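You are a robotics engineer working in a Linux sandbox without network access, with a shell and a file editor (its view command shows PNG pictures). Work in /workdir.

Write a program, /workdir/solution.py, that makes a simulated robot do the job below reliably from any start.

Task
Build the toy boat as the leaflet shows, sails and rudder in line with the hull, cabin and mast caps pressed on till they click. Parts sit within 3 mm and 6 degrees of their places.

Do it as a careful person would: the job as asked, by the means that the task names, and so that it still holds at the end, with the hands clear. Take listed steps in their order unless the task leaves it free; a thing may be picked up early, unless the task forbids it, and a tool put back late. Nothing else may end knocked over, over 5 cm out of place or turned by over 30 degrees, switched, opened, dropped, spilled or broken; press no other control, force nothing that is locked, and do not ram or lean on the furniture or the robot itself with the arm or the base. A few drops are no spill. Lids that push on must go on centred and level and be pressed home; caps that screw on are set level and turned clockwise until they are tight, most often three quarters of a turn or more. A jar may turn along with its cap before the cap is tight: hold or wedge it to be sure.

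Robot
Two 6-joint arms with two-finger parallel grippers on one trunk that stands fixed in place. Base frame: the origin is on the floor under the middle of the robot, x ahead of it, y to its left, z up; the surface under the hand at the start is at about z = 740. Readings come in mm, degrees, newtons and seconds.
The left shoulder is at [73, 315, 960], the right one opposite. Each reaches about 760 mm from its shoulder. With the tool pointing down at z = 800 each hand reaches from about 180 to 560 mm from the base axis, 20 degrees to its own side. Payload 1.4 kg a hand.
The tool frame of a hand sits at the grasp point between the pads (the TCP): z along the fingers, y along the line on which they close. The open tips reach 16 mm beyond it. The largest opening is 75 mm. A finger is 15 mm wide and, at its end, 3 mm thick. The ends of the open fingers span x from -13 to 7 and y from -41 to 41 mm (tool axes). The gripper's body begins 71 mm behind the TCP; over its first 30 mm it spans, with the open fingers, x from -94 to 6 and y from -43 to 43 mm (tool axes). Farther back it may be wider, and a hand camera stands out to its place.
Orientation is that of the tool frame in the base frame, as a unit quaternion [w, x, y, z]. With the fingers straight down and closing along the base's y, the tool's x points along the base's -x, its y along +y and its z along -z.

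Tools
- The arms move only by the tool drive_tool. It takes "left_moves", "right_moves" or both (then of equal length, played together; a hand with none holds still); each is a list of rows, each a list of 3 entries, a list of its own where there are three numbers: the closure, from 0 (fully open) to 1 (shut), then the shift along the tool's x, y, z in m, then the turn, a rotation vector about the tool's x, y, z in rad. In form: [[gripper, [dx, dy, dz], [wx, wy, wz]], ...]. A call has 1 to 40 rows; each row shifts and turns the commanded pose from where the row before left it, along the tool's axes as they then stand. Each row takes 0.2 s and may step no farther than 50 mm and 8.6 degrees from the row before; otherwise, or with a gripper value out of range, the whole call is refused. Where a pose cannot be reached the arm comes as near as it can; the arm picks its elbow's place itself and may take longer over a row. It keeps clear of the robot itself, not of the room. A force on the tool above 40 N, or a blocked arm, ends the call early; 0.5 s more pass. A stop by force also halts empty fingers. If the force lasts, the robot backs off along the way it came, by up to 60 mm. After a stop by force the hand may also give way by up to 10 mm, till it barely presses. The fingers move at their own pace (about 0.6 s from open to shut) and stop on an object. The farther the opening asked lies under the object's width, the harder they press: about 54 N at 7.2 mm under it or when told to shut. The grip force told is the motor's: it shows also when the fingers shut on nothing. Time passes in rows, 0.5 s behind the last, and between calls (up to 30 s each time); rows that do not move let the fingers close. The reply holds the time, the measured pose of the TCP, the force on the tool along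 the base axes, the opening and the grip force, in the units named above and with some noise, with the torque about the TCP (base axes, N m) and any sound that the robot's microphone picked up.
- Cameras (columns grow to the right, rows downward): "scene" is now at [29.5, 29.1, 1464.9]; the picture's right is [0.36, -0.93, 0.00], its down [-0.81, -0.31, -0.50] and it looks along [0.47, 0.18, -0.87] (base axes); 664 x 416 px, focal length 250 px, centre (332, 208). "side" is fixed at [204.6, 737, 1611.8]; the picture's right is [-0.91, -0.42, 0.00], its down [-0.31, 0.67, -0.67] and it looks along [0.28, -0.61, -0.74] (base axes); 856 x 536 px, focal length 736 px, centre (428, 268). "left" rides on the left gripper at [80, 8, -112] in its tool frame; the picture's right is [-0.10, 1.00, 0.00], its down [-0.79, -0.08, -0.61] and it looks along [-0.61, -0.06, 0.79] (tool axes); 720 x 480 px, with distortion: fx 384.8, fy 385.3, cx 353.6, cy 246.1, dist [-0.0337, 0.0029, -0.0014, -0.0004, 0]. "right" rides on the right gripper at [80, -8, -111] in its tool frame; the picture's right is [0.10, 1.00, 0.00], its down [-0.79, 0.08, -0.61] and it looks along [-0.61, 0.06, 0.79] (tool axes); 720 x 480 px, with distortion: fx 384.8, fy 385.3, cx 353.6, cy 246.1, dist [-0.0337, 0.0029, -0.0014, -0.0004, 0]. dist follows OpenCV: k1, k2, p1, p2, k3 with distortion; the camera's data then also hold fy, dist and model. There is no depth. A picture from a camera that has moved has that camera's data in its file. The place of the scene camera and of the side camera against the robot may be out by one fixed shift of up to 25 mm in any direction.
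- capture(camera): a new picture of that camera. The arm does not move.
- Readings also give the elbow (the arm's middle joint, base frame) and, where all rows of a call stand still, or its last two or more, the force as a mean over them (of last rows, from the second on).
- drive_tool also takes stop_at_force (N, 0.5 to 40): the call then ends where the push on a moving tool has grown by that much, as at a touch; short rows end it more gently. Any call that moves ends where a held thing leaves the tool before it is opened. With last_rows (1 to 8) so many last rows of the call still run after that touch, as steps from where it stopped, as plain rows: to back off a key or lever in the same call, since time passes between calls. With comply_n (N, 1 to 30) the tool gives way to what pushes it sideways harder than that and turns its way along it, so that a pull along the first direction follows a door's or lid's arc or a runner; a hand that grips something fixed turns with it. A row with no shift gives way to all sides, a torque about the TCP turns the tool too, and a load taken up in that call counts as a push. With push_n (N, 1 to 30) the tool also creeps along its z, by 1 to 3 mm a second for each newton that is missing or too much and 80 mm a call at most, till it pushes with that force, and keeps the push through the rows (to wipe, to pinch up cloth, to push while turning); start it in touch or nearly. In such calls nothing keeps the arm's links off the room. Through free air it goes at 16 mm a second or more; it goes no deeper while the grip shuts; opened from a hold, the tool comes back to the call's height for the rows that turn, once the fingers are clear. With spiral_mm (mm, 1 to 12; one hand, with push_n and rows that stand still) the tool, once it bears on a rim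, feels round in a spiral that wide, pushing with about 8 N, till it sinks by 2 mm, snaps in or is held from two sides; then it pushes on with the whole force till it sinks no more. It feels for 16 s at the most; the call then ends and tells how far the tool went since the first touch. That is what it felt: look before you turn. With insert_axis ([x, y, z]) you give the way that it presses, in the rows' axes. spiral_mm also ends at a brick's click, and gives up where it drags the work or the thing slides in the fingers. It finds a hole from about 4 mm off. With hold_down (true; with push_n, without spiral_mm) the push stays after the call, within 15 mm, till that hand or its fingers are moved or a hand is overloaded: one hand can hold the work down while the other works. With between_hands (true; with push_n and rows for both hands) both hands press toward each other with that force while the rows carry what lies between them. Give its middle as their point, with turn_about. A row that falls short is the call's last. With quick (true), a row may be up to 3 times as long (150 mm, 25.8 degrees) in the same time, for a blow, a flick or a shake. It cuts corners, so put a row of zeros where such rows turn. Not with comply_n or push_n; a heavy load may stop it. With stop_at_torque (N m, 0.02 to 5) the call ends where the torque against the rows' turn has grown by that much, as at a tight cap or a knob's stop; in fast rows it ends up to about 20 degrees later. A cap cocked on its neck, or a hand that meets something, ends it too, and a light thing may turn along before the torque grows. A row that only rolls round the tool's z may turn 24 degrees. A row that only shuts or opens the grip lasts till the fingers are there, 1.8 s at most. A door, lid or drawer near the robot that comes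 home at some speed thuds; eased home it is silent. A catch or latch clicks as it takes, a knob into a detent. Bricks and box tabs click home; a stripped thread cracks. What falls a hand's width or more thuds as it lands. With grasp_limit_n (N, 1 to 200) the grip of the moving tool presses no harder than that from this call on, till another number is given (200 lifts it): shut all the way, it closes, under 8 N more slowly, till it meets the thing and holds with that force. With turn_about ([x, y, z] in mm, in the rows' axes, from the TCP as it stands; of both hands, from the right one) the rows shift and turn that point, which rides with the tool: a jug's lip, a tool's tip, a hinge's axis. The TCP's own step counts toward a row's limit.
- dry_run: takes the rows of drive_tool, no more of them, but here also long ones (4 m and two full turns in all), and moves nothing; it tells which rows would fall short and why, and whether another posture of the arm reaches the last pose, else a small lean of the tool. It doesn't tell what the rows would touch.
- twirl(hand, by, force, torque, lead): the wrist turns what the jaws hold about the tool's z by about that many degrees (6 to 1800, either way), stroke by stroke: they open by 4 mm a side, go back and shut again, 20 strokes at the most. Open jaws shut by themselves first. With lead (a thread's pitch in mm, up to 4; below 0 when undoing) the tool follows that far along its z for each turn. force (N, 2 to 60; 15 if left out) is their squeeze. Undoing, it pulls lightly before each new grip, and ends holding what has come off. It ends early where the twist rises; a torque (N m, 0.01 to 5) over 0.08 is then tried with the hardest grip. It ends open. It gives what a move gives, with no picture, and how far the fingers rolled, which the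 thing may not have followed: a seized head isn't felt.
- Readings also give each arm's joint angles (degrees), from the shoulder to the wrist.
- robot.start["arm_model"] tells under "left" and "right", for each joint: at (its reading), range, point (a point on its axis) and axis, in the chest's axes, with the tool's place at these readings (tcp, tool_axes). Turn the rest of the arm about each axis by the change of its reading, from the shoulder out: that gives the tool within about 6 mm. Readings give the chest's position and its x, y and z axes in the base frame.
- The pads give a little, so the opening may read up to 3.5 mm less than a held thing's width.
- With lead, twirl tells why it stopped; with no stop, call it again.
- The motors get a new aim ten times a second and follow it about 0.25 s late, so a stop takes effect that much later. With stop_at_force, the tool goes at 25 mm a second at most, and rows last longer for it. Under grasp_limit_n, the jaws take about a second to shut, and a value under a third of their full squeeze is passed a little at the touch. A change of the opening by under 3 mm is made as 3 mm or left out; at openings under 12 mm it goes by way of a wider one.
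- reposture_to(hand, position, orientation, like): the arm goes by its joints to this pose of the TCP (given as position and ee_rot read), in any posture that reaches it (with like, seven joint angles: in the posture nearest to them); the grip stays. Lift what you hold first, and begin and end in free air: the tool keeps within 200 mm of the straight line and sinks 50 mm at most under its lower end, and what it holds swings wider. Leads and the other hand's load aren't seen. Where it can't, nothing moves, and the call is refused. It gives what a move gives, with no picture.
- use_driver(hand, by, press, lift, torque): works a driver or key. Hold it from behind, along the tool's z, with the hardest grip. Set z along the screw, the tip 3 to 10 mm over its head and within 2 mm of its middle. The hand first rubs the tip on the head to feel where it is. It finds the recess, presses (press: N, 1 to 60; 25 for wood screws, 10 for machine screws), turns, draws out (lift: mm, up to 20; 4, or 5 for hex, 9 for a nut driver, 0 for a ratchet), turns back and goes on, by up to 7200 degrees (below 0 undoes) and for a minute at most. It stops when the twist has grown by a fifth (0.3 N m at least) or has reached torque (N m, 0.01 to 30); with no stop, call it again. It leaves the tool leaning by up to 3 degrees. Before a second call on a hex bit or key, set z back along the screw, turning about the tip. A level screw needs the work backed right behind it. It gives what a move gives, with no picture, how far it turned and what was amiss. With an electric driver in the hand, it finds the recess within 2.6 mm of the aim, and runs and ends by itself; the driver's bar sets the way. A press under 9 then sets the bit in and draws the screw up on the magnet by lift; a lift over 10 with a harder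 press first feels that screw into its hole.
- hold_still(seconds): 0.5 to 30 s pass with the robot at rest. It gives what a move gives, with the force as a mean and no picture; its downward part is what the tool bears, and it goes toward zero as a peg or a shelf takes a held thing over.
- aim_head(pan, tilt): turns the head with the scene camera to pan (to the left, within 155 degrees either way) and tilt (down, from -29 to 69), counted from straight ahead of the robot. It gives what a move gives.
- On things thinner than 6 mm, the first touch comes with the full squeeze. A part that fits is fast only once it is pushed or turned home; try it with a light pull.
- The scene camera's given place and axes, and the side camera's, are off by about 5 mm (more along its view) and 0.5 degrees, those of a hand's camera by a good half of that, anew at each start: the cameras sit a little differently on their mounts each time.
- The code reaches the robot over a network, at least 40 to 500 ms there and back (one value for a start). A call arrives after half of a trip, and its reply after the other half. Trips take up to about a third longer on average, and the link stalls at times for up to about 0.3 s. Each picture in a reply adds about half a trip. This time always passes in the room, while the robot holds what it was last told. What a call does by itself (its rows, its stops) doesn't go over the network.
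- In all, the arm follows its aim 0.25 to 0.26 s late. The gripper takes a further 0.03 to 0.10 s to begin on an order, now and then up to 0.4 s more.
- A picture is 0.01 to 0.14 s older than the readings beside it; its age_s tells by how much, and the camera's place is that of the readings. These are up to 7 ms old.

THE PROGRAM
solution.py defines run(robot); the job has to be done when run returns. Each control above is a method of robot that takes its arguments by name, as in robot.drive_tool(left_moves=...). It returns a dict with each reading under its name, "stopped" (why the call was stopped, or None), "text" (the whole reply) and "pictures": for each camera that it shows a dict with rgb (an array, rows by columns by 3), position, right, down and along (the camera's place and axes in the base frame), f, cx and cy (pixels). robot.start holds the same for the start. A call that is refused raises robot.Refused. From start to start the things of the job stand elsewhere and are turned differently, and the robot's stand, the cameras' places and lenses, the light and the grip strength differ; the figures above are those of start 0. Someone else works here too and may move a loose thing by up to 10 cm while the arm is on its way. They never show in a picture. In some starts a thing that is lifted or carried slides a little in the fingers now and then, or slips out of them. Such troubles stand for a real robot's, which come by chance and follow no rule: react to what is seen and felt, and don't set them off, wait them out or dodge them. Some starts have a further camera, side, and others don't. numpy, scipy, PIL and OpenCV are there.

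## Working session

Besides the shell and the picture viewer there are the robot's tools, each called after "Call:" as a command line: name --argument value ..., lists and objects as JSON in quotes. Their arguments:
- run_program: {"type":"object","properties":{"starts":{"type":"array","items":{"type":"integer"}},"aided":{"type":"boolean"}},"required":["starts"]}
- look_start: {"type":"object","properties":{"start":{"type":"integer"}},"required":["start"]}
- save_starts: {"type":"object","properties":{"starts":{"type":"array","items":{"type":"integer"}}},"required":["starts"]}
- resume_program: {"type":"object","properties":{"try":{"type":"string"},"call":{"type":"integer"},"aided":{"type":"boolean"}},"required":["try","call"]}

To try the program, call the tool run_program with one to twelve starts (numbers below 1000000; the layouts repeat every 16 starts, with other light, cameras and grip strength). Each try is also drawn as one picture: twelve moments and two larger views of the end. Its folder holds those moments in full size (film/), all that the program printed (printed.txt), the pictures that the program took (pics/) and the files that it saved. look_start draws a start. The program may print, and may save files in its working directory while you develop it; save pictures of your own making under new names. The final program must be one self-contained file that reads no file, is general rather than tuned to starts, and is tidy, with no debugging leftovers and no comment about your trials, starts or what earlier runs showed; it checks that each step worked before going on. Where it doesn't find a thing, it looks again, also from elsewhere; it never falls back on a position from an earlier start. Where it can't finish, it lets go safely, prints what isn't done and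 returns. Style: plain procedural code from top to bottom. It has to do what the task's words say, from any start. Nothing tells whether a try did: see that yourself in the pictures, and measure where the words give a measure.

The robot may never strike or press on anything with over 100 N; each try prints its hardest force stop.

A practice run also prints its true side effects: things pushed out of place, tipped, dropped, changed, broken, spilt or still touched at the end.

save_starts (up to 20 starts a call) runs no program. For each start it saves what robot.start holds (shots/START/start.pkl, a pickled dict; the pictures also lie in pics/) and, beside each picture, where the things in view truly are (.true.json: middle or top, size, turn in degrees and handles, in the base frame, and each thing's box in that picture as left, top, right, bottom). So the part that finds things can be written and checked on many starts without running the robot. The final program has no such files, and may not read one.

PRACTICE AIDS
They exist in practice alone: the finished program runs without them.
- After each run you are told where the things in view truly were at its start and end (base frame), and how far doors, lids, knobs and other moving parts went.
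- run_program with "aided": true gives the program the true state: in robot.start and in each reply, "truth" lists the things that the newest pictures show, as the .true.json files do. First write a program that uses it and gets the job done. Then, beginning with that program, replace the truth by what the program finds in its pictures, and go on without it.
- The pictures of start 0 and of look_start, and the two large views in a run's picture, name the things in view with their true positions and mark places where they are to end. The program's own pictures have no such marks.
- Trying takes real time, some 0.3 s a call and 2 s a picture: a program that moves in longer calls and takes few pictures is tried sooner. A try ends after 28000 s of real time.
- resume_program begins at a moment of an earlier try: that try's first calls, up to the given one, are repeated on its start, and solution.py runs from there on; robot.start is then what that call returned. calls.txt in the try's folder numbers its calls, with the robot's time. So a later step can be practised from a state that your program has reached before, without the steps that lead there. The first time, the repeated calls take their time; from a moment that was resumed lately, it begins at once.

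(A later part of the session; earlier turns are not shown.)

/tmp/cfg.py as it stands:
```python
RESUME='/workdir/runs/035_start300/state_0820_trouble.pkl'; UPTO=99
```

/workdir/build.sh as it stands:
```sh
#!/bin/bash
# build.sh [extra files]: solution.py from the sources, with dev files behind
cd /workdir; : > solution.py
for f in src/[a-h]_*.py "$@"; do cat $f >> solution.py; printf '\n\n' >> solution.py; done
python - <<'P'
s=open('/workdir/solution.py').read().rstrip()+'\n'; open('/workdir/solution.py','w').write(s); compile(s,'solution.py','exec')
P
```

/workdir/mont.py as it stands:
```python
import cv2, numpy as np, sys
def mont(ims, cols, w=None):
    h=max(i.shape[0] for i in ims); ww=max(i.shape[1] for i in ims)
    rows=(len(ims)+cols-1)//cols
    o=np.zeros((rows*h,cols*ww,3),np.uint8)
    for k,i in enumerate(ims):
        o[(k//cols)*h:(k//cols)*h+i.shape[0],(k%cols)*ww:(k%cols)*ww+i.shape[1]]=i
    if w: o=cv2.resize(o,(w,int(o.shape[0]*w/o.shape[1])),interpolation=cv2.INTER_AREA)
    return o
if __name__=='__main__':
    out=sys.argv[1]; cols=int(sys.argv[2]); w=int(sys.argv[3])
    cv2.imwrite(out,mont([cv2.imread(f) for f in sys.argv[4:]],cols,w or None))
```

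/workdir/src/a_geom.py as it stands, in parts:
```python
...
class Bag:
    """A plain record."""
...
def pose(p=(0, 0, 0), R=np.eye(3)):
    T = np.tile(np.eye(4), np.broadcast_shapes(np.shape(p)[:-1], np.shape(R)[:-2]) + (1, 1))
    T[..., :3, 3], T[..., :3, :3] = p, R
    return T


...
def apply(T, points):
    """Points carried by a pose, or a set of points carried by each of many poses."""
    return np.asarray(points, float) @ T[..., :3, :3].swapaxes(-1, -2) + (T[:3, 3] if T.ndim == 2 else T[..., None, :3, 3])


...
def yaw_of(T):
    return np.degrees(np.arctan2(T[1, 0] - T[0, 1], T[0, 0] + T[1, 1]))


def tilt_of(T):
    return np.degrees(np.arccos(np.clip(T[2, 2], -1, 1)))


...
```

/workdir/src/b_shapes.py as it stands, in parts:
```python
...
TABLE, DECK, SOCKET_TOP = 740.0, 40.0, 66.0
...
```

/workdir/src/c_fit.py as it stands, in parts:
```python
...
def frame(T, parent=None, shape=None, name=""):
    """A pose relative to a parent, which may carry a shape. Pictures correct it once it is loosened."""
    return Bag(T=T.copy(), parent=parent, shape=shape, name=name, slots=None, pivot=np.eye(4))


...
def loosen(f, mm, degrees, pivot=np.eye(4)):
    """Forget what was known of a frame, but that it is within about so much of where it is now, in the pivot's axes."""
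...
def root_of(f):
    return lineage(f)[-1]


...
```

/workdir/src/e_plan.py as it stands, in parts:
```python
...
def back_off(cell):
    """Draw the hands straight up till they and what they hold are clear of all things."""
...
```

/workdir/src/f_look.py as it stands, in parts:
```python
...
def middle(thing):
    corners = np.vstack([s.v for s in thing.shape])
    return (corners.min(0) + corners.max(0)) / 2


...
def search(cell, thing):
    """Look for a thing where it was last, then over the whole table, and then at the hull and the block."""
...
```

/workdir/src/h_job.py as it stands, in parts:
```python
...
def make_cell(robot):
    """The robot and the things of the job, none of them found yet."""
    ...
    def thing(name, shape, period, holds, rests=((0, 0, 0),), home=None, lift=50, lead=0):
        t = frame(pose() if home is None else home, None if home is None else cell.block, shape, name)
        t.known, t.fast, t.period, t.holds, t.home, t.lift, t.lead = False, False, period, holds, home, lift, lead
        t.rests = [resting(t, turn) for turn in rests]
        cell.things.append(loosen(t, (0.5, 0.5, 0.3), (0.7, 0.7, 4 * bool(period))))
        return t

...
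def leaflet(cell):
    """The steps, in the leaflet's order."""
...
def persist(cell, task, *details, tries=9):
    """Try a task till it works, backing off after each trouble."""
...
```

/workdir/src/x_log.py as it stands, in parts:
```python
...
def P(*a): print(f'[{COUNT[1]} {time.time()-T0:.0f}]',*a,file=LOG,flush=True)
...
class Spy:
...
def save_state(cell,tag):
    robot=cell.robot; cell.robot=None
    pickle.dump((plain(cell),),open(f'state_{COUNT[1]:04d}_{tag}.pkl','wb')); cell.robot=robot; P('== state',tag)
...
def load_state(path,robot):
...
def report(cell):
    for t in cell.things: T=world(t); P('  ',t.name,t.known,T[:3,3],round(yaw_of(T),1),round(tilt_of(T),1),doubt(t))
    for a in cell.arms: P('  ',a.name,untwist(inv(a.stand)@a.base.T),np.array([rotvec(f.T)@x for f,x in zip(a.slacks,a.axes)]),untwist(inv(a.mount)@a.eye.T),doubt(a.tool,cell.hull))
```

```bash
cd /workdir && cat src/h_job.py; cat src/x_log.py src/x_run.py src/x_drop.py src/x_pics.py dev.py sub.py
```

```text
# ---------------------------------------------------------------- the job


def make_cell(robot):
    """The robot and the things of the job, none of them found yet."""
    cell = Bag(robot=robot, arms=[make_arm(robot, "left", 1), make_arm(robot, "right", -1)], things=[], moved=0.0, makeshift=False)
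    cell.room = frame(pose(), None, ROOM, "room")
    cell.head = Bag(balance=130.0, eye=loosen(frame(pose(), loosen(frame(pose()), 12, 0)), 3, 0.4))
    cell.eyes = [loosen(frame(pose()), 0, 0) for _ in range(3)]

    def thing(name, shape, period, holds, rests=((0, 0, 0),), home=None, lift=50, lead=0):
        t = frame(pose() if home is None else home, None if home is None else cell.block, shape, name)
        t.known, t.fast, t.period, t.holds, t.home, t.lift, t.lead = False, False, period, holds, home, lift, lead
        t.rests = [resting(t, turn) for turn in rests]
        cell.things.append(loosen(t, (0.5, 0.5, 0.3), (0.7, 0.7, 4 * bool(period))))
        return t

    standing, lying, overturned = (0, 0, 0), (0, 90, 0), (0, 180, 0)
    cell.hull = thing("hull", HULL, 360, [hold((AFT_X, 0, 53), 20, AROUND, [0])])
    cell.block = thing("rigging block", BLOCK, 360, [])
    cell.ballast = thing("ballast", BALLAST, 0, [hold((0, 0, 27.5), 23.6)], (standing, lying))
    by_walls = [hold((0, 0, 11), 43, (0, 180), (-12, 0, 12), spare=14),
                hold((0, 0, 11), 51.4, (90, 270), (-12, 0, 12), spare=12, cost=0.5)]
    cell.cabin = thing("cabin", CABIN, 180, by_walls, (standing, lying, (90, 0, 0), overturned))
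    cell.ring = thing("life ring", RING, 0, [hold((0, 0, 8.8), 41.6)], (standing, lying))
    cell.caps = [thing("mast cap", CAP, 0, [hold((0, 0, 12.5), 18), hold((0, 0, 8), 18, cost=9)], (standing, lying, overturned)) for _ in range(2)]
    by_shaft = [hold((0, 0, 105), 9.7), hold((-3.2, 0, 105), 9.7, (0, 180), [0], cost=3)]
    cell.masts = [thing("mast", MAST, 0, by_shaft, [lying], placed(x, -47.5, 12)) for x in (15, -45)]
    by_tube = [hold((0, 0, 94), 16.2, np.add.outer((0, 180), span(28, 14)).ravel(), [0], spare=7),
               hold((0, 0, 103.5), 16.2, (90, 270), [0], spare=5, cost=9)]
    cell.sails = [thing(paint + " sail", sail_shape(paint), 360, by_tube, [(90, -2.9, 2.9), (-90, -2.9, -2.9)],
                        twist((19.7, y, BLOCK_TOP, 0, -1.3, 0)), lift=55) for paint, y in (("red", 52.6), ("white", 2.7))]
    by_head = [hold((-5, 0, 9.5), 11.2, (0, 180), span(12, 12), spare=10),
               hold((-5, 0, 9.5), 11.2, (0, 180), (-24, 24), spare=24),
               hold((-30, 0, 12.5), 11.8, [180], span(21, 7), (-23, -18, -12, -6, 6, 12, 18, 23), spare=19, squeeze=25, cost=3)]
    by_ends = [hold((-5, 2.2 * sign, 10.3), 68, (90, -90), [0], cost=14) for sign in (1, -1)]
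    cell.rudder = thing("rudder", RUDDER, 360, by_head + by_ends, [(90, 0, 0), (-90, 0, 0)],
                        placed(64.3, 52.6, BLOCK_TOP, 180), lead=20)
    return cell


def make_step(part, seat, mouth, turns=AROUND, mast=None, guide=0, play=0.7, click=False, clear=50):
    """A part with its seat, the height over the seat at which it enters, and the turns with which it may be put in."""
    return Bag(part=part, seat=seat, mouth=mouth, turns=turns, mast=mast, guide=guide, play=play, click=click, clear=clear,
               jammed=False)


def leaflet(cell):
    """The steps, in the leaflet's order."""

    def at(x, z):
        return frame(placed(x, 0, z), cell.hull)

    rigs = list(zip((FORE_X, AFT_X), cell.masts, cell.sails, cell.caps))
    steps = [make_step(cell.ballast, at(WELL_X, DECK - 18), 18),
             make_step(cell.cabin, at(WELL_X, DECK), 5.5, (0, 180), play=0.4, click=True),
             make_step(cell.rudder, at(RUDDER_X, DECK), 20, span(24, 12)), make_step(cell.ring, at(BOLLARD_X, DECK), 18)]
    steps += [make_step(mast, at(x, DECK), 26, clear=65) for x, mast, _, _ in rigs]
    steps += [make_step(sail, at(x, SOCKET_TOP), 115, span(90, 15), mast, guide=9) for x, mast, sail, _ in rigs]
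    return steps + [make_step(cap, at(x, DECK + 140.4), 9.6, mast=mast, click=True) for x, mast, _, cap in rigs]


def in_rack(cell, part):
    """The step that would put a part back on the rigging block."""
    return make_step(part, frame(part.home, cell.block), part.lift - 20, span(12, 12) if part.period else AROUND, clear=65)


def berths(cell):
    """Poses on the table for both arms to work on the hull, with their costs: where it is, and the best for each heading."""
    left, right = cell.arms
    options = np.vstack([np.r_[cell.hull.T[:2, 3], yaw_of(cell.hull.T)],
                         grid(range(310, 500, 20), range(-80, 200, 20), range(-180, 180, 15))])
    T = pose(np.c_[options[:, :2], np.full(len(options), TABLE)], rot(options[:, 2:] * UP))
    points = apply(T, [(x, 0, 0) for x in (FORE_X, AFT_X, BOLLARD_X)])
    to_left, to_right = (np.linalg.norm(points - arm.stand[:3, 3] * (1, 1, 0) - TABLE * UP, axis=-1) for arm in cell.arms)
    cost = ((np.maximum(to_left[:, :2] - 400, 0) / 45) ** 2 + (np.maximum(330 - to_left[:, :2], 0) / 40) ** 2).sum(1)
    cost += ((np.maximum(to_right - 470, 0) / 80) ** 2).sum(1)
    cost += (wrap(options[:, 2] + 70) / 60) ** 2 + np.r_[0, 1.5 + (wrap(options[1:, 2] - options[0, 2]) / 130) ** 2]
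    rim = apply(T, np.vstack([HULL[0].v[:16], grid(range(-180, 130, 20), (-35, 0, 35), [DECK])]) - (0, 0, 30))
    loose = [t for t in cell.things if t.parent is None and t not in (cell.hull, cell.block)]
    gap = gaps(rim, 0, [cell.block] + loose)
    cost += np.where((rim[..., 0].min(1) > 225) & (gap[:, 0] > 45), 0, np.inf) + (gap[:, 0] < 54)
    cost += (2.5 * (gap[:, 1:-1] < 30) + 0.7 * (gap[:, 1:-1] < 54)).sum(1)
    order = np.r_[0, 1 + np.argsort(cost[1:].reshape(-1, 24), 0)[:25].T.ravel() * 24 + np.repeat(np.arange(24), 25)]
    T, cost, rudder = T[order], cost[order], np.full(len(order), 60.0 * (cell.rudder.parent is not cell.hull))
    for arm, way in ((a, w) for a in cell.arms for w in cell.rudder.holds if rudder.any()):
        grips, _, taking = takes(cell, arm, cell.rudder, way)
        for grip, price in zip(grips[np.isfinite(taking)], taking[np.isfinite(taking)]):
            walls = [cell.room] * (cell.rudder.parent is None)
            rudder = np.minimum(rudder, price + strain(arm, T @ placed(RUDDER_X, 0, DECK) @ grip, 45, way.width, walls))
    best = np.r_[0, 1 + (cost + rudder)[1:].reshape(24, 25).argmin(1) + 25 * np.arange(24)]
    return T[best], (cost + rudder)[best]


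def free_spots(cell, thing, keep_off):
    """For each arm, the handiest few spots on the table that are clear of all things and of these further bodies."""
    spots, radius = grid(range(290, 520, 35), range(-520, 520, 35), [TABLE]), size_of(thing)
    bodies = [b for b in obstacles(cell) if b is not thing] + list(keep_off)
    gap = gaps(spots[:, None] + np.clip(radius, 25, 70) * grid([-1, 0, 1], [-1, 0, 1], [0]) + 15 * UP, 0, bodies)[:, :-1].min(1)
    for arm in cell.arms:
        cost = np.abs(np.linalg.norm(spots[:, :2] - arm.stand[:2, 3], axis=1) - 330) / 60
        cost += np.linalg.norm(spots[:, :2] - world(thing)[:2, 3], axis=1) / 150
        yield from [(spots[i], cost[i]) for i in np.argsort(cost) if gap[i] > 50][:4]


def prospect(cell, part, T):
    """What it would cost to take a part to its seat if it lay at this pose: at once, by its rack, or with the hull moved."""
    was = part.parent, part.T
    part.parent, part.T = None, T
    options = [takes(cell, arm, part, way) for arm in cell.arms for way in part.holds]
    cost = 45 + min(np.where(grips[:, 2, 2] < -0.65, taking, np.inf).min() for grips, _, taking in options)
    if cost < np.inf:
        plan = plan_step(cell, next(step for step in cell.steps if step.part is part))
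        racking = not plan and part.home is not None and plan_step(cell, in_rack(cell, part))
        cost = plan.cost if plan else 20 + racking.cost if racking else cost
    part.parent, part.T = was
    return cost


def plan_aside(cell, part, keep_off):
    """The best way to stand a part on a free spot; failing that, to lay it there so that it can be taken well."""
    spots = [(placed(*spot, yaw), cost) for spot, cost in free_spots(cell, part, keep_off) for yaw in AROUND[::2]]
    for rest in part.rests + [resting(part, (0, 0, 0))] * bool(part.parent):
        seats = np.array([T @ rest for T, _ in spots])
        costs = np.array([cost + (0 if upright(rest) else prospect(cell, part, T @ rest)) for T, cost in spots])
        plan = plan_move(cell, part, seats[costs < np.inf], costs[costs < np.inf], part.lift)
        if plan:
            return plan
    return None


def put_aside(cell, part, keep_off=()):
    """Put a part back on the rigging block or else on the table. Returns whether there is a way to."""
    plan = part.home is not None and plan_step(cell, in_rack(cell, part))
    if plan:
        insert(cell, in_rack(cell, part), plan)
    elif plan := plan_aside(cell, part, keep_off):
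        shift(cell, part, plan)
    return bool(plan)


def find_lost(cell, things):
    for thing in things:
        if not thing.known:
            search(cell, thing)


def moor(cell):
    """Bring the hull, in one move or more, to where both arms can work on it, and move parts that lie there."""
    loose = [step.part for step in cell.steps if step.part.parent is not cell.block]
    find_lost(cell, [cell.block, cell.hull] + loose)
    cell.makeshift = cell.rudder.parent is None
    for _ in range(3):
        if not any(arm.held for arm in cell.arms):
            T, cost = berths(cell)
            plan = plan_move(cell, cell.hull, T[1:], cost[1:], cell.hull.lift)
            stay = cost[0] <= cost[1:].min() + cell.moved or plan is None or cost[0] < plan.cost
            cell.berth = frame(T[0] if stay else plan.seat, None, HULL)
            note("berth", cell.berth.T[:2, 3], yaw_of(cell.berth.T), cost[0], cost[1:].min(), plan and plan.cost, stay)
            if stay:
                return
        for part in sorted(loose, key=lambda t: t.parent is None):
            in_way = gaps(apply(world(part), skin(part.shape, 10))[None], 0, [cell.berth])[0, 0] < 28
            if root_of(part) is not cell.hull and (part.parent or in_way):
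                check_reach(cell, part, put_aside(cell, part, [cell.berth]))
        shift(cell, cell.hull, plan_move(cell, cell.hull, cell.berth.T[None], 0, cell.hull.lift))
        cell.moved = 2.0


def sits(cell, step, arms=()):
    """Whether a part is seen in its seat: by these arms from where they are, or else from other sides."""
    part, base = step.part, step.mast or step.seat.parent
    T = inv(world(base)) @ world(step.seat)
    if step.mast:
        T = placed(0, 0, T[2, 3], yaw_of(T))
        stir(step.mast, 0.1, (1.2, 1.2, 0))
    unsettle(cell, root_of(base), 2 if step.click else 0.6)
    if arms and seen_on(cell, arms, part, base, [T @ spun(yaw_of(inv(world(step.seat)) @ world(part)))]):
        return True
    heights = np.array([0, 0.5, 1]) * step.mouth if step.click else np.zeros(1)
    poses = [raised(T, height) @ spun(yaw) for height in heights for yaw in (range(0, 360, 6) if part.period == 360 else [0])]
    for arm in look_round(cell, apply(world(step.seat), (0, 0, max(s.v[:, 2].max() for s in part.shape) - 5))):
        unsettle(cell, root_of(base), 3)
        if seen_on(cell, [arm], part, base, poses):
            return True
    return False


def find_part(cell, step):
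    """Find a part that was lost: in its seat or its rack if it was last over one of them, or else on the table."""
    part = step.part
    if np.linalg.norm((world(step.seat) - part.T)[:2, 3]) < 25 and sits(cell, step):
        return
    if part.home is not None and np.linalg.norm((world(cell.block) @ part.home - part.T)[:2, 3]) < 25:
        if seen_in_rack(cell, part) if part in cell.masts else sits(cell, in_rack(cell, part)):
            return
    search(cell, part)


def fit_part(cell, step):
    """Do one step of the leaflet, or what is left of it, and see that the part sits as it should."""
    part, arms = step.part, ()
    find_lost(cell, [cell.hull, cell.block])
    for any_step in cell.steps:
        if not any_step.part.known:
            find_part(cell, any_step)
    if cell.hull.parent:
        moor(cell)
    for arm in cell.arms:
        if arm.held and (arm.held is not part or step.jammed):
            put_aside(cell, arm.held)
    step.jammed = False
    if root_of(part) is not cell.hull:
        plan = plan_step(cell, step)
        if not plan and part.parent is not cell.block and put_aside(cell, part):
            plan = plan_step(cell, step)
        if not plan or cell.makeshift:
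            moor(cell)
            plan = plan_step(cell, step)
        arms = insert(cell, step, plan)
    for tried in range(5):
        if not sits(cell, step, arms):
            lose(part)
            raise Trouble(f"the {part.name} is not in its seat")
        off = misfit(part, step.seat)
        note("result", part.name, off.aside, off.height, off.tilt, off.turn, part.fast)
        down = off.height < 2.2 if part.fast or not step.click else tried and off.height < 0.7
        if down and (abs(off.turn) < 2.5 or part.period != 360):
            part.fast = True
            return
        arms = adjust(cell, step, off)
    raise Trouble(f"the {part.name} does not sit right")


def review(cell):
    """Look the whole boat over, and do again what has come undone."""
    find_lost(cell, [cell.hull])
    spot = world(cell.hull)[:3, 3] + 100 * UP
    arms = [arm for arm in cell.arms if go_look(cell, arm, spot, distances=(330, 400, 470), heading=bearing(arm, spot))]
    unsettle(cell, cell.hull, 5)
    lines = look(cell, arms, [cell.hull])
    for step in cell.steps:
        note("review", step.part.name, support(lines, [step.part]), misfit(step.part, step.seat).turn)
        if not step.part.fast or belied(lines, step.part) or abs(misfit(step.part, step.seat).turn) > 3:
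            persist(cell, fit_part, step)


def persist(cell, task, *details, tries=9):
    """Try a task till it works, backing off after each trouble."""
    for tried in range(tries):
        try:
            if tried:
                back_off(cell)
            return task(cell, *details)
        except (Trouble, cell.robot.Refused) as trouble:
            note("TROUBLE", str(trouble), cell)
            reason = str(trouble)
    raise Trouble(reason)


def empty_hands(cell):
    """Set down what a hand still holds: in a proper place, or else on what lies below it."""
    for arm in cell.arms:
        try:
            if arm.held:
                back_off(cell)
                check_reach(cell, arm.held, put_aside(cell, arm.held))
        except Trouble:
            if arm.held:
                slide(cell, arm, raised(world(arm.tool), TABLE - world(arm.tool)[2, 3]), pace=5, stop_at_force=14)
                let_go(cell, arm, None, 60)


def park(cell):
    for arm in cell.arms:
        travel(cell, arm, PARKED)


def run(robot):
    cell = make_cell(robot)
    cell.steps = leaflet(cell)
    tasks = [("finding the parts", survey), ("setting the hull ready", moor)]
    tasks += [(f"fitting the {step.part.name}", fit_part, step) for step in cell.steps]
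    tasks += [("looking the boat over", review), ("drawing the hands back", park)]
    for done, (_, *task) in enumerate(tasks):
        try:
            persist(cell, *task)
        except Trouble as trouble:
            print(f"Stopped: {trouble}. Not done: {', '.join(name for name, *_ in tasks[done:])}.")
            break
    else:
        print("The boat is built.")
        return
    for task in (empty_hands, park):
        try:
            persist(cell, task, tries=2)
        except Trouble as trouble:
            print(f"Also: {trouble}.")
import pickle, time, os, sys
np.set_printoptions(precision=1,suppress=True,linewidth=200)
LOG=open('log.txt','w'); T0=time.time(); COUNT=[0,0]; CELL=[None]
def P(*a): print(f'[{COUNT[1]} {time.time()-T0:.0f}]',*a,file=LOG,flush=True)
def draw(v,lines,s=1):
    im=np.ascontiguousarray(np.clip(v.rgb[:,:,::-1]*125,0,255).astype(np.uint8))
    im=cv2.resize(im,None,fx=2,fy=2,interpolation=cv2.INTER_CUBIC)
    for o in lines:
        if o.view is not v: continue
        for k,q in enumerate(project(v,apply(world(o.body),o.point))):
            good=abs(o.miss[k])<1.2 and o.sure[k]>.12
            cv2.circle(im,tuple(np.round(((q+.5)*2-.5)*16).astype(int)),20,(0,255,0) if good else (255,0,255),-1,cv2.LINE_AA,4)
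    return im[::-1,::-1] if v.rgb.shape[1]==720 else im
def note(kind,*a):
    if kind=='look':
        views,lines,bodies=a; COUNT[0]+=1; txt=[]
        for i,v in enumerate(views):
            cv2.imwrite(f'v{COUNT[0]:03d}_{i}.jpg',draw(v,lines))
            mine=[o for o in lines if o.view is v]
            txt.append(' '.join('%s %d/%.2f'%(b.name.replace(' ','_'),*support(mine,[b])) for b in bodies if any(o.body is b for o in mine)))
        P(f'look v{COUNT[0]:03d}',' || '.join(txt))
    elif kind=='seek':
        t,score,good,share,v,lines=a
        if share>.5: P('seek',t.name,'%.2f %d %.2f'%(score,good,share),t.T[:3,3],round(yaw_of(t.T)))
    elif kind=='travel':
        arm,goal,way,reply=a
        if reply['stopped'] or np.abs(goal-arm.q).max()>2.5: P('travel',arm.name,len(way),goal,arm.q-goal,reply['stopped'])
    elif kind=='in hand':
        thing,arm,mm=a
        if mm>1: P('in hand',apply(NIP@thing.T,arm.way.nip),np.round(np.degrees(np.arctan2(*-thing.T[[0,2],2])),1),np.round(np.degrees(np.arcsin(thing.T[1,2])),1))
    elif kind=='TROUBLE':
        P('TROUBLE',a[0]); print('TROUBLE',COUNT[1],a[0]); save_state(a[1],'trouble')
    else: P(kind,*[np.round(x,1) if isinstance(x,(float,np.floating)) else x for x in a])
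class Spy:
    def __init__(s,robot): s.robot=robot; s.start=robot.start; s.Refused=robot.Refused; s.truth={}
    def __getattr__(s,name):
        f=getattr(s.robot,name)
        def call(**k):
            r=f(**k); COUNT[1]+=1
            for t in r.get('truth',[]):
                c=np.array(t['centre']); old=s.truth.setdefault(t['name'],[])
                if t['name'] not in ('leaflet',) and all(np.linalg.norm(c-o)>(12 if t['name']!='mast' else 6) for o in old):
                    if len(old) and not any(a.held and a.held.name.split()[-1] in t['name'] for a in CELL[0].arms): P('  truth',t['name'],c,t['yaw'],t['tilt'])
                    old.append(c)
            extra=[l for l in r.get('text','').split('\n') if not l.startswith(('left_','right_','left joints','right joints','chest','head','time_s','stops so far','every row')) and l.strip()]
            if extra and name!='capture': P('  says',' / '.join(extra)[:330])
            return r
        return call
def save_state(cell,tag):
    robot=cell.robot; cell.robot=None
    pickle.dump((plain(cell),),open(f'state_{COUNT[1]:04d}_{tag}.pkl','wb')); cell.robot=robot; P('== state',tag)
def plain(cell):
    seen={}; out=[]
    def enc(x):
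        if isinstance(x,Bag):
            if id(x) not in seen:
                seen[id(x)]=len(out); d={}; out.append(d); d.update({k:enc(v) for k,v in x.__dict__.items()})
            return ('@bag',seen[id(x)])
        if isinstance(x,list): return [enc(v) for v in x]
        if isinstance(x,tuple): return tuple(enc(v) for v in x)
        return x
    return enc([cell,BELIEF]),out,COUNT[1]
def load_state(path,robot):
    root,out,n=pickle.load(open(path,'rb'))[0]; bags=[Bag() for _ in out]
    def dec(x):
        if isinstance(x,tuple) and len(x)==2 and isinstance(x[0],str) and x[0]=='@bag': return bags[x[1]]
        if isinstance(x,list): return [dec(v) for v in x]
        if isinstance(x,tuple): return tuple(dec(v) for v in x)
        return x
    for b,d in zip(bags,out): b.__dict__.update({k:dec(v) for k,v in d.items()})
    cell,belief=dec(root); BELIEF.__dict__.update(belief.__dict__); cell.robot=robot; COUNT[1]=n
    return cell
def report(cell):
    for t in cell.things: T=world(t); P('  ',t.name,t.known,T[:3,3],round(yaw_of(T),1),round(tilt_of(T),1),doubt(t))
    for a in cell.arms: P('  ',a.name,untwist(inv(a.stand)@a.base.T),np.array([rotvec(f.T)@x for f,x in zip(a.slacks,a.axes)]),untwist(inv(a.mount)@a.eye.T),doubt(a.tool,cell.hull))
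def run(robot):
    robot=Spy(robot)
    if RESUME: new=make_cell(Bag(start=pickle.load(open('/workdir/shots/0/start.pkl','rb')))); nsteps=leaflet(new)
    cell=load_state(RESUME,robot) if RESUME else make_cell(robot)
    if RESUME:
        for a,b in zip(cell.things,new.things): a.holds,a.rests,a.shape,a.lift=b.holds,b.rests,b.shape,b.lift; a.__dict__.setdefault('fast',root_of(a) is cell.hull)
        for k,v in new.__dict__.items(): cell.__dict__.setdefault(k,v)
        for a,b in zip(cell.steps,nsteps): a.__dict__.update({k:v for k,v in b.__dict__.items() if k not in('part','seat','mast','fast')}); a.seat.T=b.seat.T
        for a in cell.arms:
            if a.held: a.way=min(a.held.holds,key=lambda w:np.linalg.norm(w.nip-a.way.nip)+abs(w.width-a.way.width))
    CELL[0]=cell
    if not RESUME:
        cell.steps=leaflet(cell); cell.stage=0
    else:
        back_off(cell)
    steps=cell.steps
    tasks=[('survey',survey),('moor',moor)]+[(st.part.name.split()[-1],fit_part,st) for st in steps]+[('review',review),('park',park)]
    try:
        while cell.stage-2<UPTO and cell.stage<len(tasks):
            name,*task=tasks[cell.stage]; persist(cell,*task); cell.stage+=1; save_state(cell,name)
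        print('DONE',cell.stage,COUNT[1])
    except Trouble as t:
        print('FAILED',name,t); P('FAILED',name,t)
        for task in (empty_hands,park): persist(cell,task,tries=2)
    finally: report(cell)
RNG=np.random.default_rng(); FATE={}
_follow=follow; _pick=pick
def pick(cell,thing,plan):
    if id(thing) not in FATE and thing is not cell.hull and not RESUME:
        FATE[id(thing)]=RNG.choice(['lift','travel',''],p=[DROP*.4,DROP*.6,1-DROP]) if any(k in thing.name for k in WHICH) else ''
    _pick(cell,thing,plan)
def follow(cell,arm,q,**options):
    fate=FATE.get(id(arm.held)); caller=sys._getframe(2).f_code.co_name
    if fate and caller in {'lift':('pick',),'travel':('insert','shift')}[fate] and sys._getframe(1).f_code.co_name=={'lift':'slide','travel':'travel'}[fate] and len(q)>4:
        thing=arm.held; FATE[id(thing)]=''; k=int(RNG.integers(2,len(q)-1))
        rows=rows_through(arm,chain(arm,q,False)[:,-1])[:k+1]; rows+=still(arm,1)*(len(rows)<k+1)
        wide=max(0,1-(arm.way.width+4)/WIDE); rows=rows[:-2]+[[wide]+r[1:] for r in rows[-2:]]
        drive(cell,{arm:rows}); drive(cell,{arm:still(arm,2)}); at=world(thing)
        shut=arm.opening
        cell.robot.aim_head(pan=float(np.degrees(np.arctan2(at[1,3],at[0,3]))),tilt=56)
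        near=[(t['centre'],t['yaw'],t['tilt']) for t in cell.robot.capture(camera='scene').get('truth',[]) if thing.name.split()[-1] in t['name'] and (thing.name!='mast' or 'cap' not in t['name'])]
        P('DROP',thing.name,fate,at[:3,3],'opening',shut,'->',sorted(near,key=lambda t:np.linalg.norm(t[0][:2]-at[:2,3]))[:1])
        return _follow(cell,arm,np.array([arm.q,arm.q]))
    return _follow(cell,arm,q,**options)
def run(robot):
    robot=Spy(robot); cell=make_cell(robot); CELL[0]=cell; cell.steps=leaflet(cell); cell.stage=0
    tasks=[('survey',survey),('moor',moor)]+[(st.part.name.split()[-1],fit_part,st) for st in cell.steps]+[('review',review),('park',park)]
    while cell.stage<len(tasks):
        name,*task=tasks[cell.stage]
        try:
            if len(task)<2 or task[1] in cell.steps: persist(cell,*task,tries=5)
        except Trouble as t:
            print('FAILED',name,t); P('FAILED',name,t)
            if len(task)<2: break
            gone=[s.part for s in cell.steps if not s.part.known] or [task[1].part]
            try: persist(cell,empty_hands,tries=2)
            except Trouble: break
            cell.steps=[s for s in cell.steps if s.part not in gone and s.mast not in gone]
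            if cell.rudder in gone: cell.rudder.parent=cell.hull; cell.rudder.known=False; cell.things.remove(cell.rudder)
        cell.stage+=1; save_state(cell,name)
    print('DONE',cell.stage,COUNT[1]); report(cell)
def run(robot):
    robot=Spy(robot); cell=load_state(RESUME,robot); CELL[0]=cell
    cell.eyes = [loosen(frame(pose()), 0, 0) for _ in range(3)]
    back_off(cell); thing=cell.steps[cell.stage-2].part
    spot=np.r_[apply(thing.T,middle(thing))[:2],TABLE+30]
    views=pictures_of(cell,thing,spot); cell.views=views; cell.spot=spot; save_state(cell,'views')
    search(cell,thing); P('FOUND',apply(thing.T,middle(thing)),tilt_of(thing.T),yaw_of(thing.T)); save_state(cell,'found')
import sys,pickle,glob,json,time
for f in sorted(glob.glob('/workdir/src/[a-h]_*.py')): exec(compile(open(f).read(),f,'exec'))
from mont import mont
np.set_printoptions(precision=2,suppress=True,linewidth=170)
def draw(v,lines,s=2,box=None,flip=False):
    im=cv2.resize(np.clip(v.rgb[:,:,::-1]*125,0,255).astype(np.uint8),None,fx=s,fy=s,interpolation=cv2.INTER_CUBIC); allp=[]
    for o in lines:
        if o.view is not v: continue
        px=project(v,apply(world(o.body),o.point)); allp.append(px)
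        for k,q in enumerate(px):
            good=hasattr(o,'miss') and abs(o.miss[k])<1.2 and o.sure[k]>.12
            cv2.circle(im,tuple(np.round(((q+.5)*s-.5)*16).astype(int)),16,(0,255,0) if good else (255,0,255),-1,cv2.LINE_AA,4)
    if box is None and allp:
        a=np.vstack(allp); box=np.r_[np.maximum(a.min(0)-15,0),a.max(0)+15].astype(int)
    if box is not None: im=im[int(box[1]*s):int(box[3]*s),int(box[0]*s):int(box[2]*s)]
    return im[::-1,::-1].copy() if flip else im
def tile(ims,cols,w,h):
    o=[]
    for i in ims:
        k=min(w/i.shape[1],h/i.shape[0]); o.append(cv2.resize(i,None,fx=k,fy=k,interpolation=cv2.INTER_AREA if k<1 else cv2.INTER_LINEAR))
    return mont(o,cols)
NAMES={'boat hull':'hull','rigging block':'rigging block','ballast weight':'ballast','life ring':'life ring','boat cabin':'cabin','mast cap':'mast cap'}
def things(s):
    seen={}
    for f in glob.glob(f'/workdir/shots/{s}/pics/*.true.json'):
        for t in json.load(open(f))['things']: seen[(t['name'],tuple(t['centre']))]=t
    return list(seen.values())
def fresh(): BELIEF.frames=[]; BELIEF.cover=np.zeros((0,0))
def shot(s):
    fresh(); d=pickle.load(open(f'/workdir/shots/{s}/start.pkl','rb'))
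    return make_cell(Bag(start=d,capture=lambda camera:d))
def true_cell(s):
    cell=shot(s); todo=list(cell.things)
    for t in things(s):
        m=[x for x in todo if x.name==NAMES.get(t['name'])]
        if m: on_table(m[0],placed(*t['centre'][:2],740,t['yaw']),1,1); todo.remove(m[0])
    for t in cell.things: t.known=True
    return cell
def note(*a): pass
def state(path):
    g={}; src=open('/workdir/src/x_log.py').read(); exec(src[src.index('def load_state'):src.index('def report')].replace('COUNT[1]=n',''),globals()); return load_state(path,None)
def handview(cell,arm,im):
    return Bag(rgb=np.zeros((480,720,3)),fx=384.8,fy=385.3,cx=353.6,cy=246.1,dist=np.array([-0.0337,0.0029,-0.0014,-0.0004,0]),eye=arm.eye)
def wire(im,v,body,col=(0,255,255),shape=None):
    for s in shape or body.shape:
        px=project(v,apply(world(body),s.v)); px=np.array([1439,959])-((px+.5)*2-.5)
        for a,b in s.edges[:,:2]: cv2.line(im,tuple(px[a].astype(int)),tuple(px[b].astype(int)),col,1,cv2.LINE_AA)
def restate(path):
    fresh(); new=make_cell(Bag(start=pickle.load(open('/workdir/shots/0/start.pkl','rb')))); nsteps=leaflet(new); cell=state(glob.glob(path)[0])
    for a,b in zip(cell.things,new.things): a.holds,a.rests,a.shape,a.lift=b.holds,b.rests,b.shape,b.lift
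    for a,b in zip(cell.steps,nsteps): a.__dict__.update({k:v for k,v in b.__dict__.items() if k not in('part','seat','mast','fast')})
    for a in cell.arms:
        if a.held: a.way=min(a.held.holds,key=lambda w:np.linalg.norm(w.nip-a.way.nip)+abs(w.width-a.way.width))
    return cell
def sub(f,a,b,n=1):
    f='/workdir/src/'+[x for x in __import__('os').listdir('/workdir/src') if x.startswith(f)][0]
    s=open(f).read(); assert a in s,(f,a); open(f,'w').write(s.replace(a,b) if n==0 else s.replace(a,b,n))
def between(f,a,b,new):
    f='/workdir/src/'+[x for x in __import__('os').listdir('/workdir/src') if x.startswith(f)][0]
    s=open(f).read(); i=s.index(a); j=s.index(b,i+1) if b else len(s); open(f,'w').write(s[:i]+new+s[j:])
```

```bash
cd /workdir && head -30 runs/036_start300/log.txt; ls runs/036_start300; ls runs/035_start300 | grep state; grep -n "DROP\|TROUBLE\|FAILED" runs/035_start300/log.txt
```

```text
[821 687]   truth mast [333. -37. 855.] -132.0 2
[821 687]   truth mast cap [467.  10. 750.] 167.0 0
[824 690] look v001 hull 138/0.97 ballast 13/0.68 red_sail 56/0.76
[828 693] look v002 mast 21/0.23 red_sail 144/0.44 rigging_block 29/1.00
[832 696] look v003 hull 225/0.87 ballast 25/0.96 red_sail 112/0.76
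[832 696] == state views
[835 698] travel left 2 [40.  -4.1 95.9 67.8 90.6 10.5] [ 0.4 -1.1  2.7 -2.2 -0.2 -0.1] None
[838 700] seek mast cap 0.80 20 1.00 [465.   12.2 740. ] 0
[838 700] seek mast cap 0.79 6 1.00 [ 449.3 -168.7  740. ] 0
[838 700] seek mast cap 0.83 20 1.00 [471.5   8.7 749. ] 152
[838 700] seek mast cap 0.82 7 1.00 [ 453.1 -175.8  749. ] 120
[838 700] seek mast cap 0.80 20 0.80 [457.2  16.8 749. ] -29
[838 700] seek mast cap 0.77 8 1.00 [ 443.  -163.2  749. ] -45
[838 700] seek mast cap 0.74 12 1.00 [ 446.8 -165.9  760. ] -125
[838 700] seek mast cap 0.70 20 0.80 [461.8  13.9 760. ] 162
[842 703] look v004 hull 157/0.97 ballast 17/0.74 red_sail 47/0.70
[846 706] look v005 hull 68/1.00 rigging_block 75/0.95
[850 710] look v006 hull 197/0.87 ballast 31/0.97 red_sail 116/0.85
[850 711] seek mast cap 0.72 43 1.00 [465.9  10.5 740. ] 0
[850 711] seek mast cap 0.81 42 0.98 [471.    5.2 748.9] 134
[850 711] seek mast cap 0.69 42 0.78 [463.4  13.1 759.9] -56
[850 711] look v007 mast_cap 43/1.00 || mast_cap 44/1.00 || mast_cap 43/0.98
[850 711] FOUND [465.7  10.4 750. ] 0.005252002795478292 0.6284929751280178
[850 711] == state found
calls.txt
film
film.png
log.txt
pics
printed.txt
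solution.py
state_0832_views.pkl
state_0850_found.pkl
v001_0.jpg
v002_0.jpg
v003_0.jpg
v004_0.jpg
v005_0.jpg
v006_0.jpg
v007_0.jpg
v007_1.jpg
v007_2.jpg
state_0036_survey.pkl
state_0088_moor.pkl
state_0135_ballast.pkl
state_0153_trouble.pkl
state_0215_trouble.pkl
state_0280_trouble.pkl
state_0300_trouble.pkl
state_0459_trouble.pkl
state_0472_cabin.pkl
state_0529_rudder.pkl
state_0548_trouble.pkl
state_0597_ring.pkl
state_0602_trouble.pkl
state_0646_mast.pkl
state_0701_mast.pkl
state_0719_trouble.pkl
state_0803_sail.pkl
state_0820_trouble.pkl
state_0832_trouble.pkl
state_0844_trouble.pkl
state_0856_trouble.pkl
state_0868_sail.pkl
state_0868_trouble.pkl
state_0939_cap.pkl
state_0957_trouble.pkl
state_0995_trouble.pkl
state_1035_trouble.pkl
state_1075_trouble.pkl
state_1123_cap.pkl
state_1123_trouble.pkl
state_1131_review.pkl
state_1135_park.pkl
124:[152 210] DROP cabin travel [353.8 -74.9 827.7] opening 0.0 -> []
125:[153 211] TROUBLE the cabin slipped from the fingers
175:[215 324] TROUBLE the cabin is out of reach
201:[280 437] TROUBLE the cabin is out of reach
214:[300 457] TROUBLE the fingers missed the cabin
301:[459 654] TROUBLE the cabin does not go in
303:[459 654] FAILED cabin the cabin does not go in
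358:[547 762] DROP life ring travel [364.8  94.3 822.2] opening 0.0 -> [([396.0, 92.0, 747.0], -71.0, 0)]
359:[548 762] TROUBLE the life ring slipped from the fingers
394:[602 820] TROUBLE the rigging block is not where it was
459:[718 965] DROP red sail travel [444.2 129.3 900.7] opening 0.0 -> [([354.0, 267.0, 746.0], -148.0, 90)]
460:[719 965] TROUBLE the red sail slipped from the fingers
531:[819 1090] DROP white sail travel [417.  306.4 859. ] opening 0.0 -> [([533.0, 422.0, 766.0], -104.0, 115)]
532:[820 1090] TROUBLE the white sail slipped from the fingers
537:[832 1116] TROUBLE the white sail is out of reach
542:[844 1143] TROUBLE the white sail is out of reach
547:[856 1172] TROUBLE the white sail is out of reach
552:[868 1200] TROUBLE the white sail is out of reach
554:[868 1200] FAILED sail the white sail is out of reach
611:[956 1304] DROP mast cap travel [338.2  43.2 957. ] opening 0.0 -> [([371.0, 17.0, 749.0], -86.0, 88)]
612:[957 1305] TROUBLE the mast cap slipped from the fingers
651:[995 1381] TROUBLE the mast cap is out of reach
706:[1035 1478] TROUBLE the mast cap is out of reach
758:[1075 1568] TROUBLE the mast cap is out of reach
813:[1123 1651] TROUBLE the mast cap is out of reach
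815:[1123 1651] FAILED cap the mast cap is out of reach
```

```bash
cd /workdir && cat > src/x_run.py <<'E'
def upgraded(robot):
    new=make_cell(Bag(start=pickle.load(open('/workdir/shots/0/start.pkl','rb')))); nsteps=leaflet(new)
    cell=load_state(RESUME,robot); by={}
    for t in new.things: by.setdefault(t.name,t)
    for a in cell.things: b=by[a.name]; a.holds,a.rests,a.shape,a.lift=b.holds,b.rests,b.shape,b.lift; a.__dict__.setdefault('fast',root_of(a) is cell.hull)
    if not hasattr(cell,'eyes'): cell.eyes=[loosen(frame(pose()),0,0) for _ in range(3)]
    for k,v in new.__dict__.items(): cell.__dict__.setdefault(k,v)
    for a in cell.steps:
        b=min((s for s in nsteps if s.part.name==a.part.name),key=lambda s:np.abs(s.seat.T-a.seat.T).max())
        a.__dict__.update({k:v for k,v in b.__dict__.items() if k not in('part','seat','mast','fast')}); a.seat.T=b.seat.T
    for a in cell.arms:
        if a.held: a.way=min(a.held.holds,key=lambda w:np.linalg.norm(w.nip-a.way.nip)+abs(w.width-a.way.width))
    return cell
def run(robot):
    robot=Spy(robot)
    cell=upgraded(robot) if RESUME else make_cell(robot)
    CELL[0]=cell
    if not RESUME:
        cell.steps=leaflet(cell); cell.stage=0
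    else:
        back_off(cell)
        if cell.stage>2: cell.stage=2+next((i for i,s in enumerate(cell.steps) if not s.part.fast),len(cell.steps))
    steps=cell.steps; first=cell.stage
    tasks=[('survey',survey),('moor',moor)]+[(st.part.name.split()[-1],fit_part,st) for st in steps]+[('review',review),('park',park)]
    try:
        while cell.stage-first<UPTO and cell.stage<len(tasks):
            name,*task=tasks[cell.stage]; persist(cell,*task); cell.stage+=1; save_state(cell,name)
        print('DONE',cell.stage,COUNT[1])
    except Trouble as t:
        print('FAILED',name,t); P('FAILED',name,t)
        for task in (empty_hands,park): persist(cell,task,tries=2)
    finally: report(cell)
E
cat > src/x_pics.py <<'E'
def run(robot):
    robot=Spy(robot); cell=upgraded(robot); CELL[0]=cell
    back_off(cell); thing=next(s.part for s in cell.steps if not s.part.known)
    spot=np.r_[apply(thing.T,middle(thing))[:2],TABLE+30]
    _p=globals()['pictures_of']
    def spy(cell,thing,spot):
        cell.views=_p(cell,thing,spot); cell.spot=spot; save_state(cell,'views'); del cell.views
        return _p.last if 0 else VIEWS(cell,thing,spot)
    search(cell,thing); P('FOUND',apply(thing.T,middle(thing)),tilt_of(thing.T),yaw_of(thing.T)); save_state(cell,'found')
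E
cat > src/x_pics.py <<'E'
_pictures_of=pictures_of
def pictures_of(cell,thing,spot):
    views=cell.views=_pictures_of(cell,thing,spot); cell.spot=spot; save_state(cell,'views'); del cell.views
    return views
def run(robot):
    robot=Spy(robot); cell=upgraded(robot); CELL[0]=cell
    back_off(cell); thing=next(s.part for s in cell.steps if not s.part.known)
    search(cell,thing); P('FOUND',apply(thing.T,middle(thing)),tilt_of(thing.T),yaw_of(thing.T)); save_state(cell,'found')
E
echo "RESUME='/workdir/runs/035_start300/state_0820_trouble.pkl'; UPTO=1" > /tmp/cfg.py; ./build.sh /tmp/cfg.py src/x_log.py src/x_run.py src/x_pics.py; echo ok
```

```text
ok
```

Call:
resume_program --try "035_start300" --call 820 --aided true

```text
start 300: the program ran to its end; ended at 1109 s after 24 calls; force stops 0; side effects: none; picture: runs/037_start300/film.png
truly, at the start (base frame, mm): boat hull middle [554.0, 78.0, 773.0], turned 92.0 degrees; ballast weight middle [410.0, -69.0, 756.0], turned 2.0 degrees; life ring middle [400.0, 87.0, 747.0], turned -67.0 degrees; rudder middle [478.0, 321.0, 769.0], turned 72.0 degrees; mast middle [420.0, 464.0, 827.0], turned -108.0 degrees; white sail middle [461.0, 427.0, 831.0], turned -108.0 degrees; mast middle [402.0, 407.0, 827.0], turned -108.0 degrees; red sail middle [508.0, 412.0, 831.0], turned -108.0 degrees; boat cabin middle [614.0, -275.0, 751.0], turned 131.0 degrees; mast cap middle [449.0, -169.0, 750.0], turned -116.0 degrees; mast cap middle [467.0, 10.0, 750.0], turned 167.0 degrees; rigging block middle [451.0, 406.0, 777.0], turned -108.0 degrees
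truly, at the end (base frame, mm): boat hull middle [316.0, 33.0, 773.0], turned -76.0 degrees; ballast weight middle [321.0, 14.0, 779.0], turned 2.0 degrees; life ring middle [297.0, 113.0, 788.0], turned -134.0 degrees; rudder middle [281.0, 174.0, 771.0], turned -76.0 degrees; mast middle [307.0, 67.0, 855.0], turned 164.0 degrees; white sail middle [533.0, 422.0, 766.0], turned -104.0 degrees; mast middle [333.0, -37.0, 855.0], turned -132.0 degrees; red sail middle [323.0, 3.0, 858.0], turned -78.0 degrees; boat cabin middle [296.0, 493.0, 751.0], turned -90.0 degrees; mast cap middle [450.0, -172.0, 750.0], turned -116.0 degrees; mast cap middle [467.0, 10.0, 750.0], turned 167.0 degrees; rigging block middle [424.0, 397.0, 777.0], turned -90.0 degrees
```

```bash
cd /workdir && cat runs/037_start300/log.txt; ls runs/037_start300; cat show.py
```

```text
[821 0]   truth mast [333. -37. 855.] -132.0 2
[821 0]   truth mast cap [467.  10. 750.] 167.0 0
[830 13] seek white sail 0.25 27 1.00 [490.  323.5 748. ] -86
[830 13] seek white sail 0.25 25 1.00 [381.5 322.7 748.2] -93
[836 20] look v001 hull 45/1.00 rigging_block 235/0.93
[840 22] look v002 rigging_block 173/0.84
[844 26] look v003 hull 124/0.93 ballast 4/1.00 life_ring 35/0.88 mast 6/1.00 mast 58/0.92 red_sail 30/0.71 rudder 62/0.83 rigging_block 184/0.84
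[844 26] == state views
[844 27] seek white sail 0.17 81 0.87 [351.9 313.9 748.8] -177
[844 28] seek white sail 0.23 40 0.70 [512.7 457.7 748. ] 35
[844 28] seek white sail 0.22 40 0.61 [568.3 365.2 749. ] 27
[844 31] look v004 white_sail 48/0.81 || white_sail 90/0.86 || white_sail 108/0.90
[844 31] attitude [529.3 421.  766.4] 115.5 -119.1 4.52
[844 32] look v005 white_sail 42/0.75 || white_sail 68/0.65 || white_sail 57/0.47
[844 32] attitude [527.1 421.7 767.8] 64.6 -97.3 4.52
[844 32] look v006 white_sail 28/0.50 || white_sail 72/0.65 || white_sail 57/0.59
[844 32] attitude [512.8 416.9 778.9] 118.6 -105.1 4.52
[844 32] look v007 white_sail 29/0.41 || white_sail 18/0.40 || white_sail 34/0.31
[844 32] attitude [488.5 431.1 789.3] 49.5 -79.0 4.52
[844 32] look v008 white_sail 18/0.32 || white_sail 51/0.52 || white_sail 26/0.21
[844 32] attitude [505.8 415.6 784.8] 58.8 -91.6 4.52
[844 32] look v009 white_sail 25/0.30 || white_sail 40/0.44 || white_sail 23/0.22
[844 32] attitude [520.8 348.1 793. ] 114.9 36.6 4.52
[844 32] look v010 white_sail 20/0.43 || white_sail 19/0.22 || white_sail 26/0.23
[844 32] attitude [527.8 413.6 767. ] 97.9 -141.7 4.52
[844 32] look v011 white_sail 12/0.23 || white_sail 10/0.18 || white_sail 29/0.29
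[844 32] attitude [490.2 435.3 789.3] 123.5 -2.3 4.52
[844 33] look v012 white_sail 17/0.34 || white_sail 56/0.52 || white_sail 26/0.29
[844 33] attitude [493.9 416.5 790.3] 124.0 -78.8 4.52
[844 33] look v013 white_sail 32/0.42 || white_sail 38/0.39 || white_sail 36/0.41
[844 33] attitude [521.  350.9 797.8] 64.7 113.2 4.52
[844 33] FOUND [529.3 421.  766.4] 115.4957904341677 -119.0950287633978
[844 33] == state found
calls.txt
film
film.png
log.txt
pics
printed.txt
solution.py
state_0844_found.pkl
state_0844_views.pkl
v001_0.jpg
v002_0.jpg
v003_0.jpg
v004_0.jpg
v004_1.jpg
v004_2.jpg
v005_0.jpg
v005_1.jpg
v005_2.jpg
v006_0.jpg
v006_1.jpg
v006_2.jpg
v007_0.jpg
v007_1.jpg
v007_2.jpg
v008_0.jpg
v008_1.jpg
v008_2.jpg
v009_0.jpg
v009_1.jpg
v009_2.jpg
v010_0.jpg
v010_1.jpg
v010_2.jpg
v011_0.jpg
v011_1.jpg
v011_2.jpg
v012_0.jpg
v012_1.jpg
v012_2.jpg
v013_0.jpg
v013_1.jpg
v013_2.jpg
import sys,cv2,numpy as np
# show.py run cols name[:x0,y0,x1,y1] ...
from mont import mont
import glob
d=sorted(glob.glob('/workdir/runs/'+sys.argv[1]+'*'))[-1]; cols=int(sys.argv[2]); ims=[]
W=1560//cols
for a in sys.argv[3:]:
    n,*b=a.split(':'); im=cv2.imread(f'{d}/{n}.jpg') if n[0]=='v' else cv2.imread(glob.glob(f'{d}/{n}*')[0])
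    if b: x0,y0,x1,y1=map(int,b[0].split(',')); im=im[y0:y1,x0:x1]
    k=min(W/im.shape[1],W*.75/im.shape[0]); im=cv2.resize(im,None,fx=k,fy=k,interpolation=cv2.INTER_AREA if k<1 else cv2.INTER_CUBIC)
    cv2.putText(im,n,(5,18),0,.6,(0,255,255),2); ims.append(im)
cv2.imwrite('/workdir/view/a.png',mont(ims,cols))
```

```bash
cd /workdir && python show.py 037 3 v004_0 v004_1 v004_2
```

```text
(no output)
```

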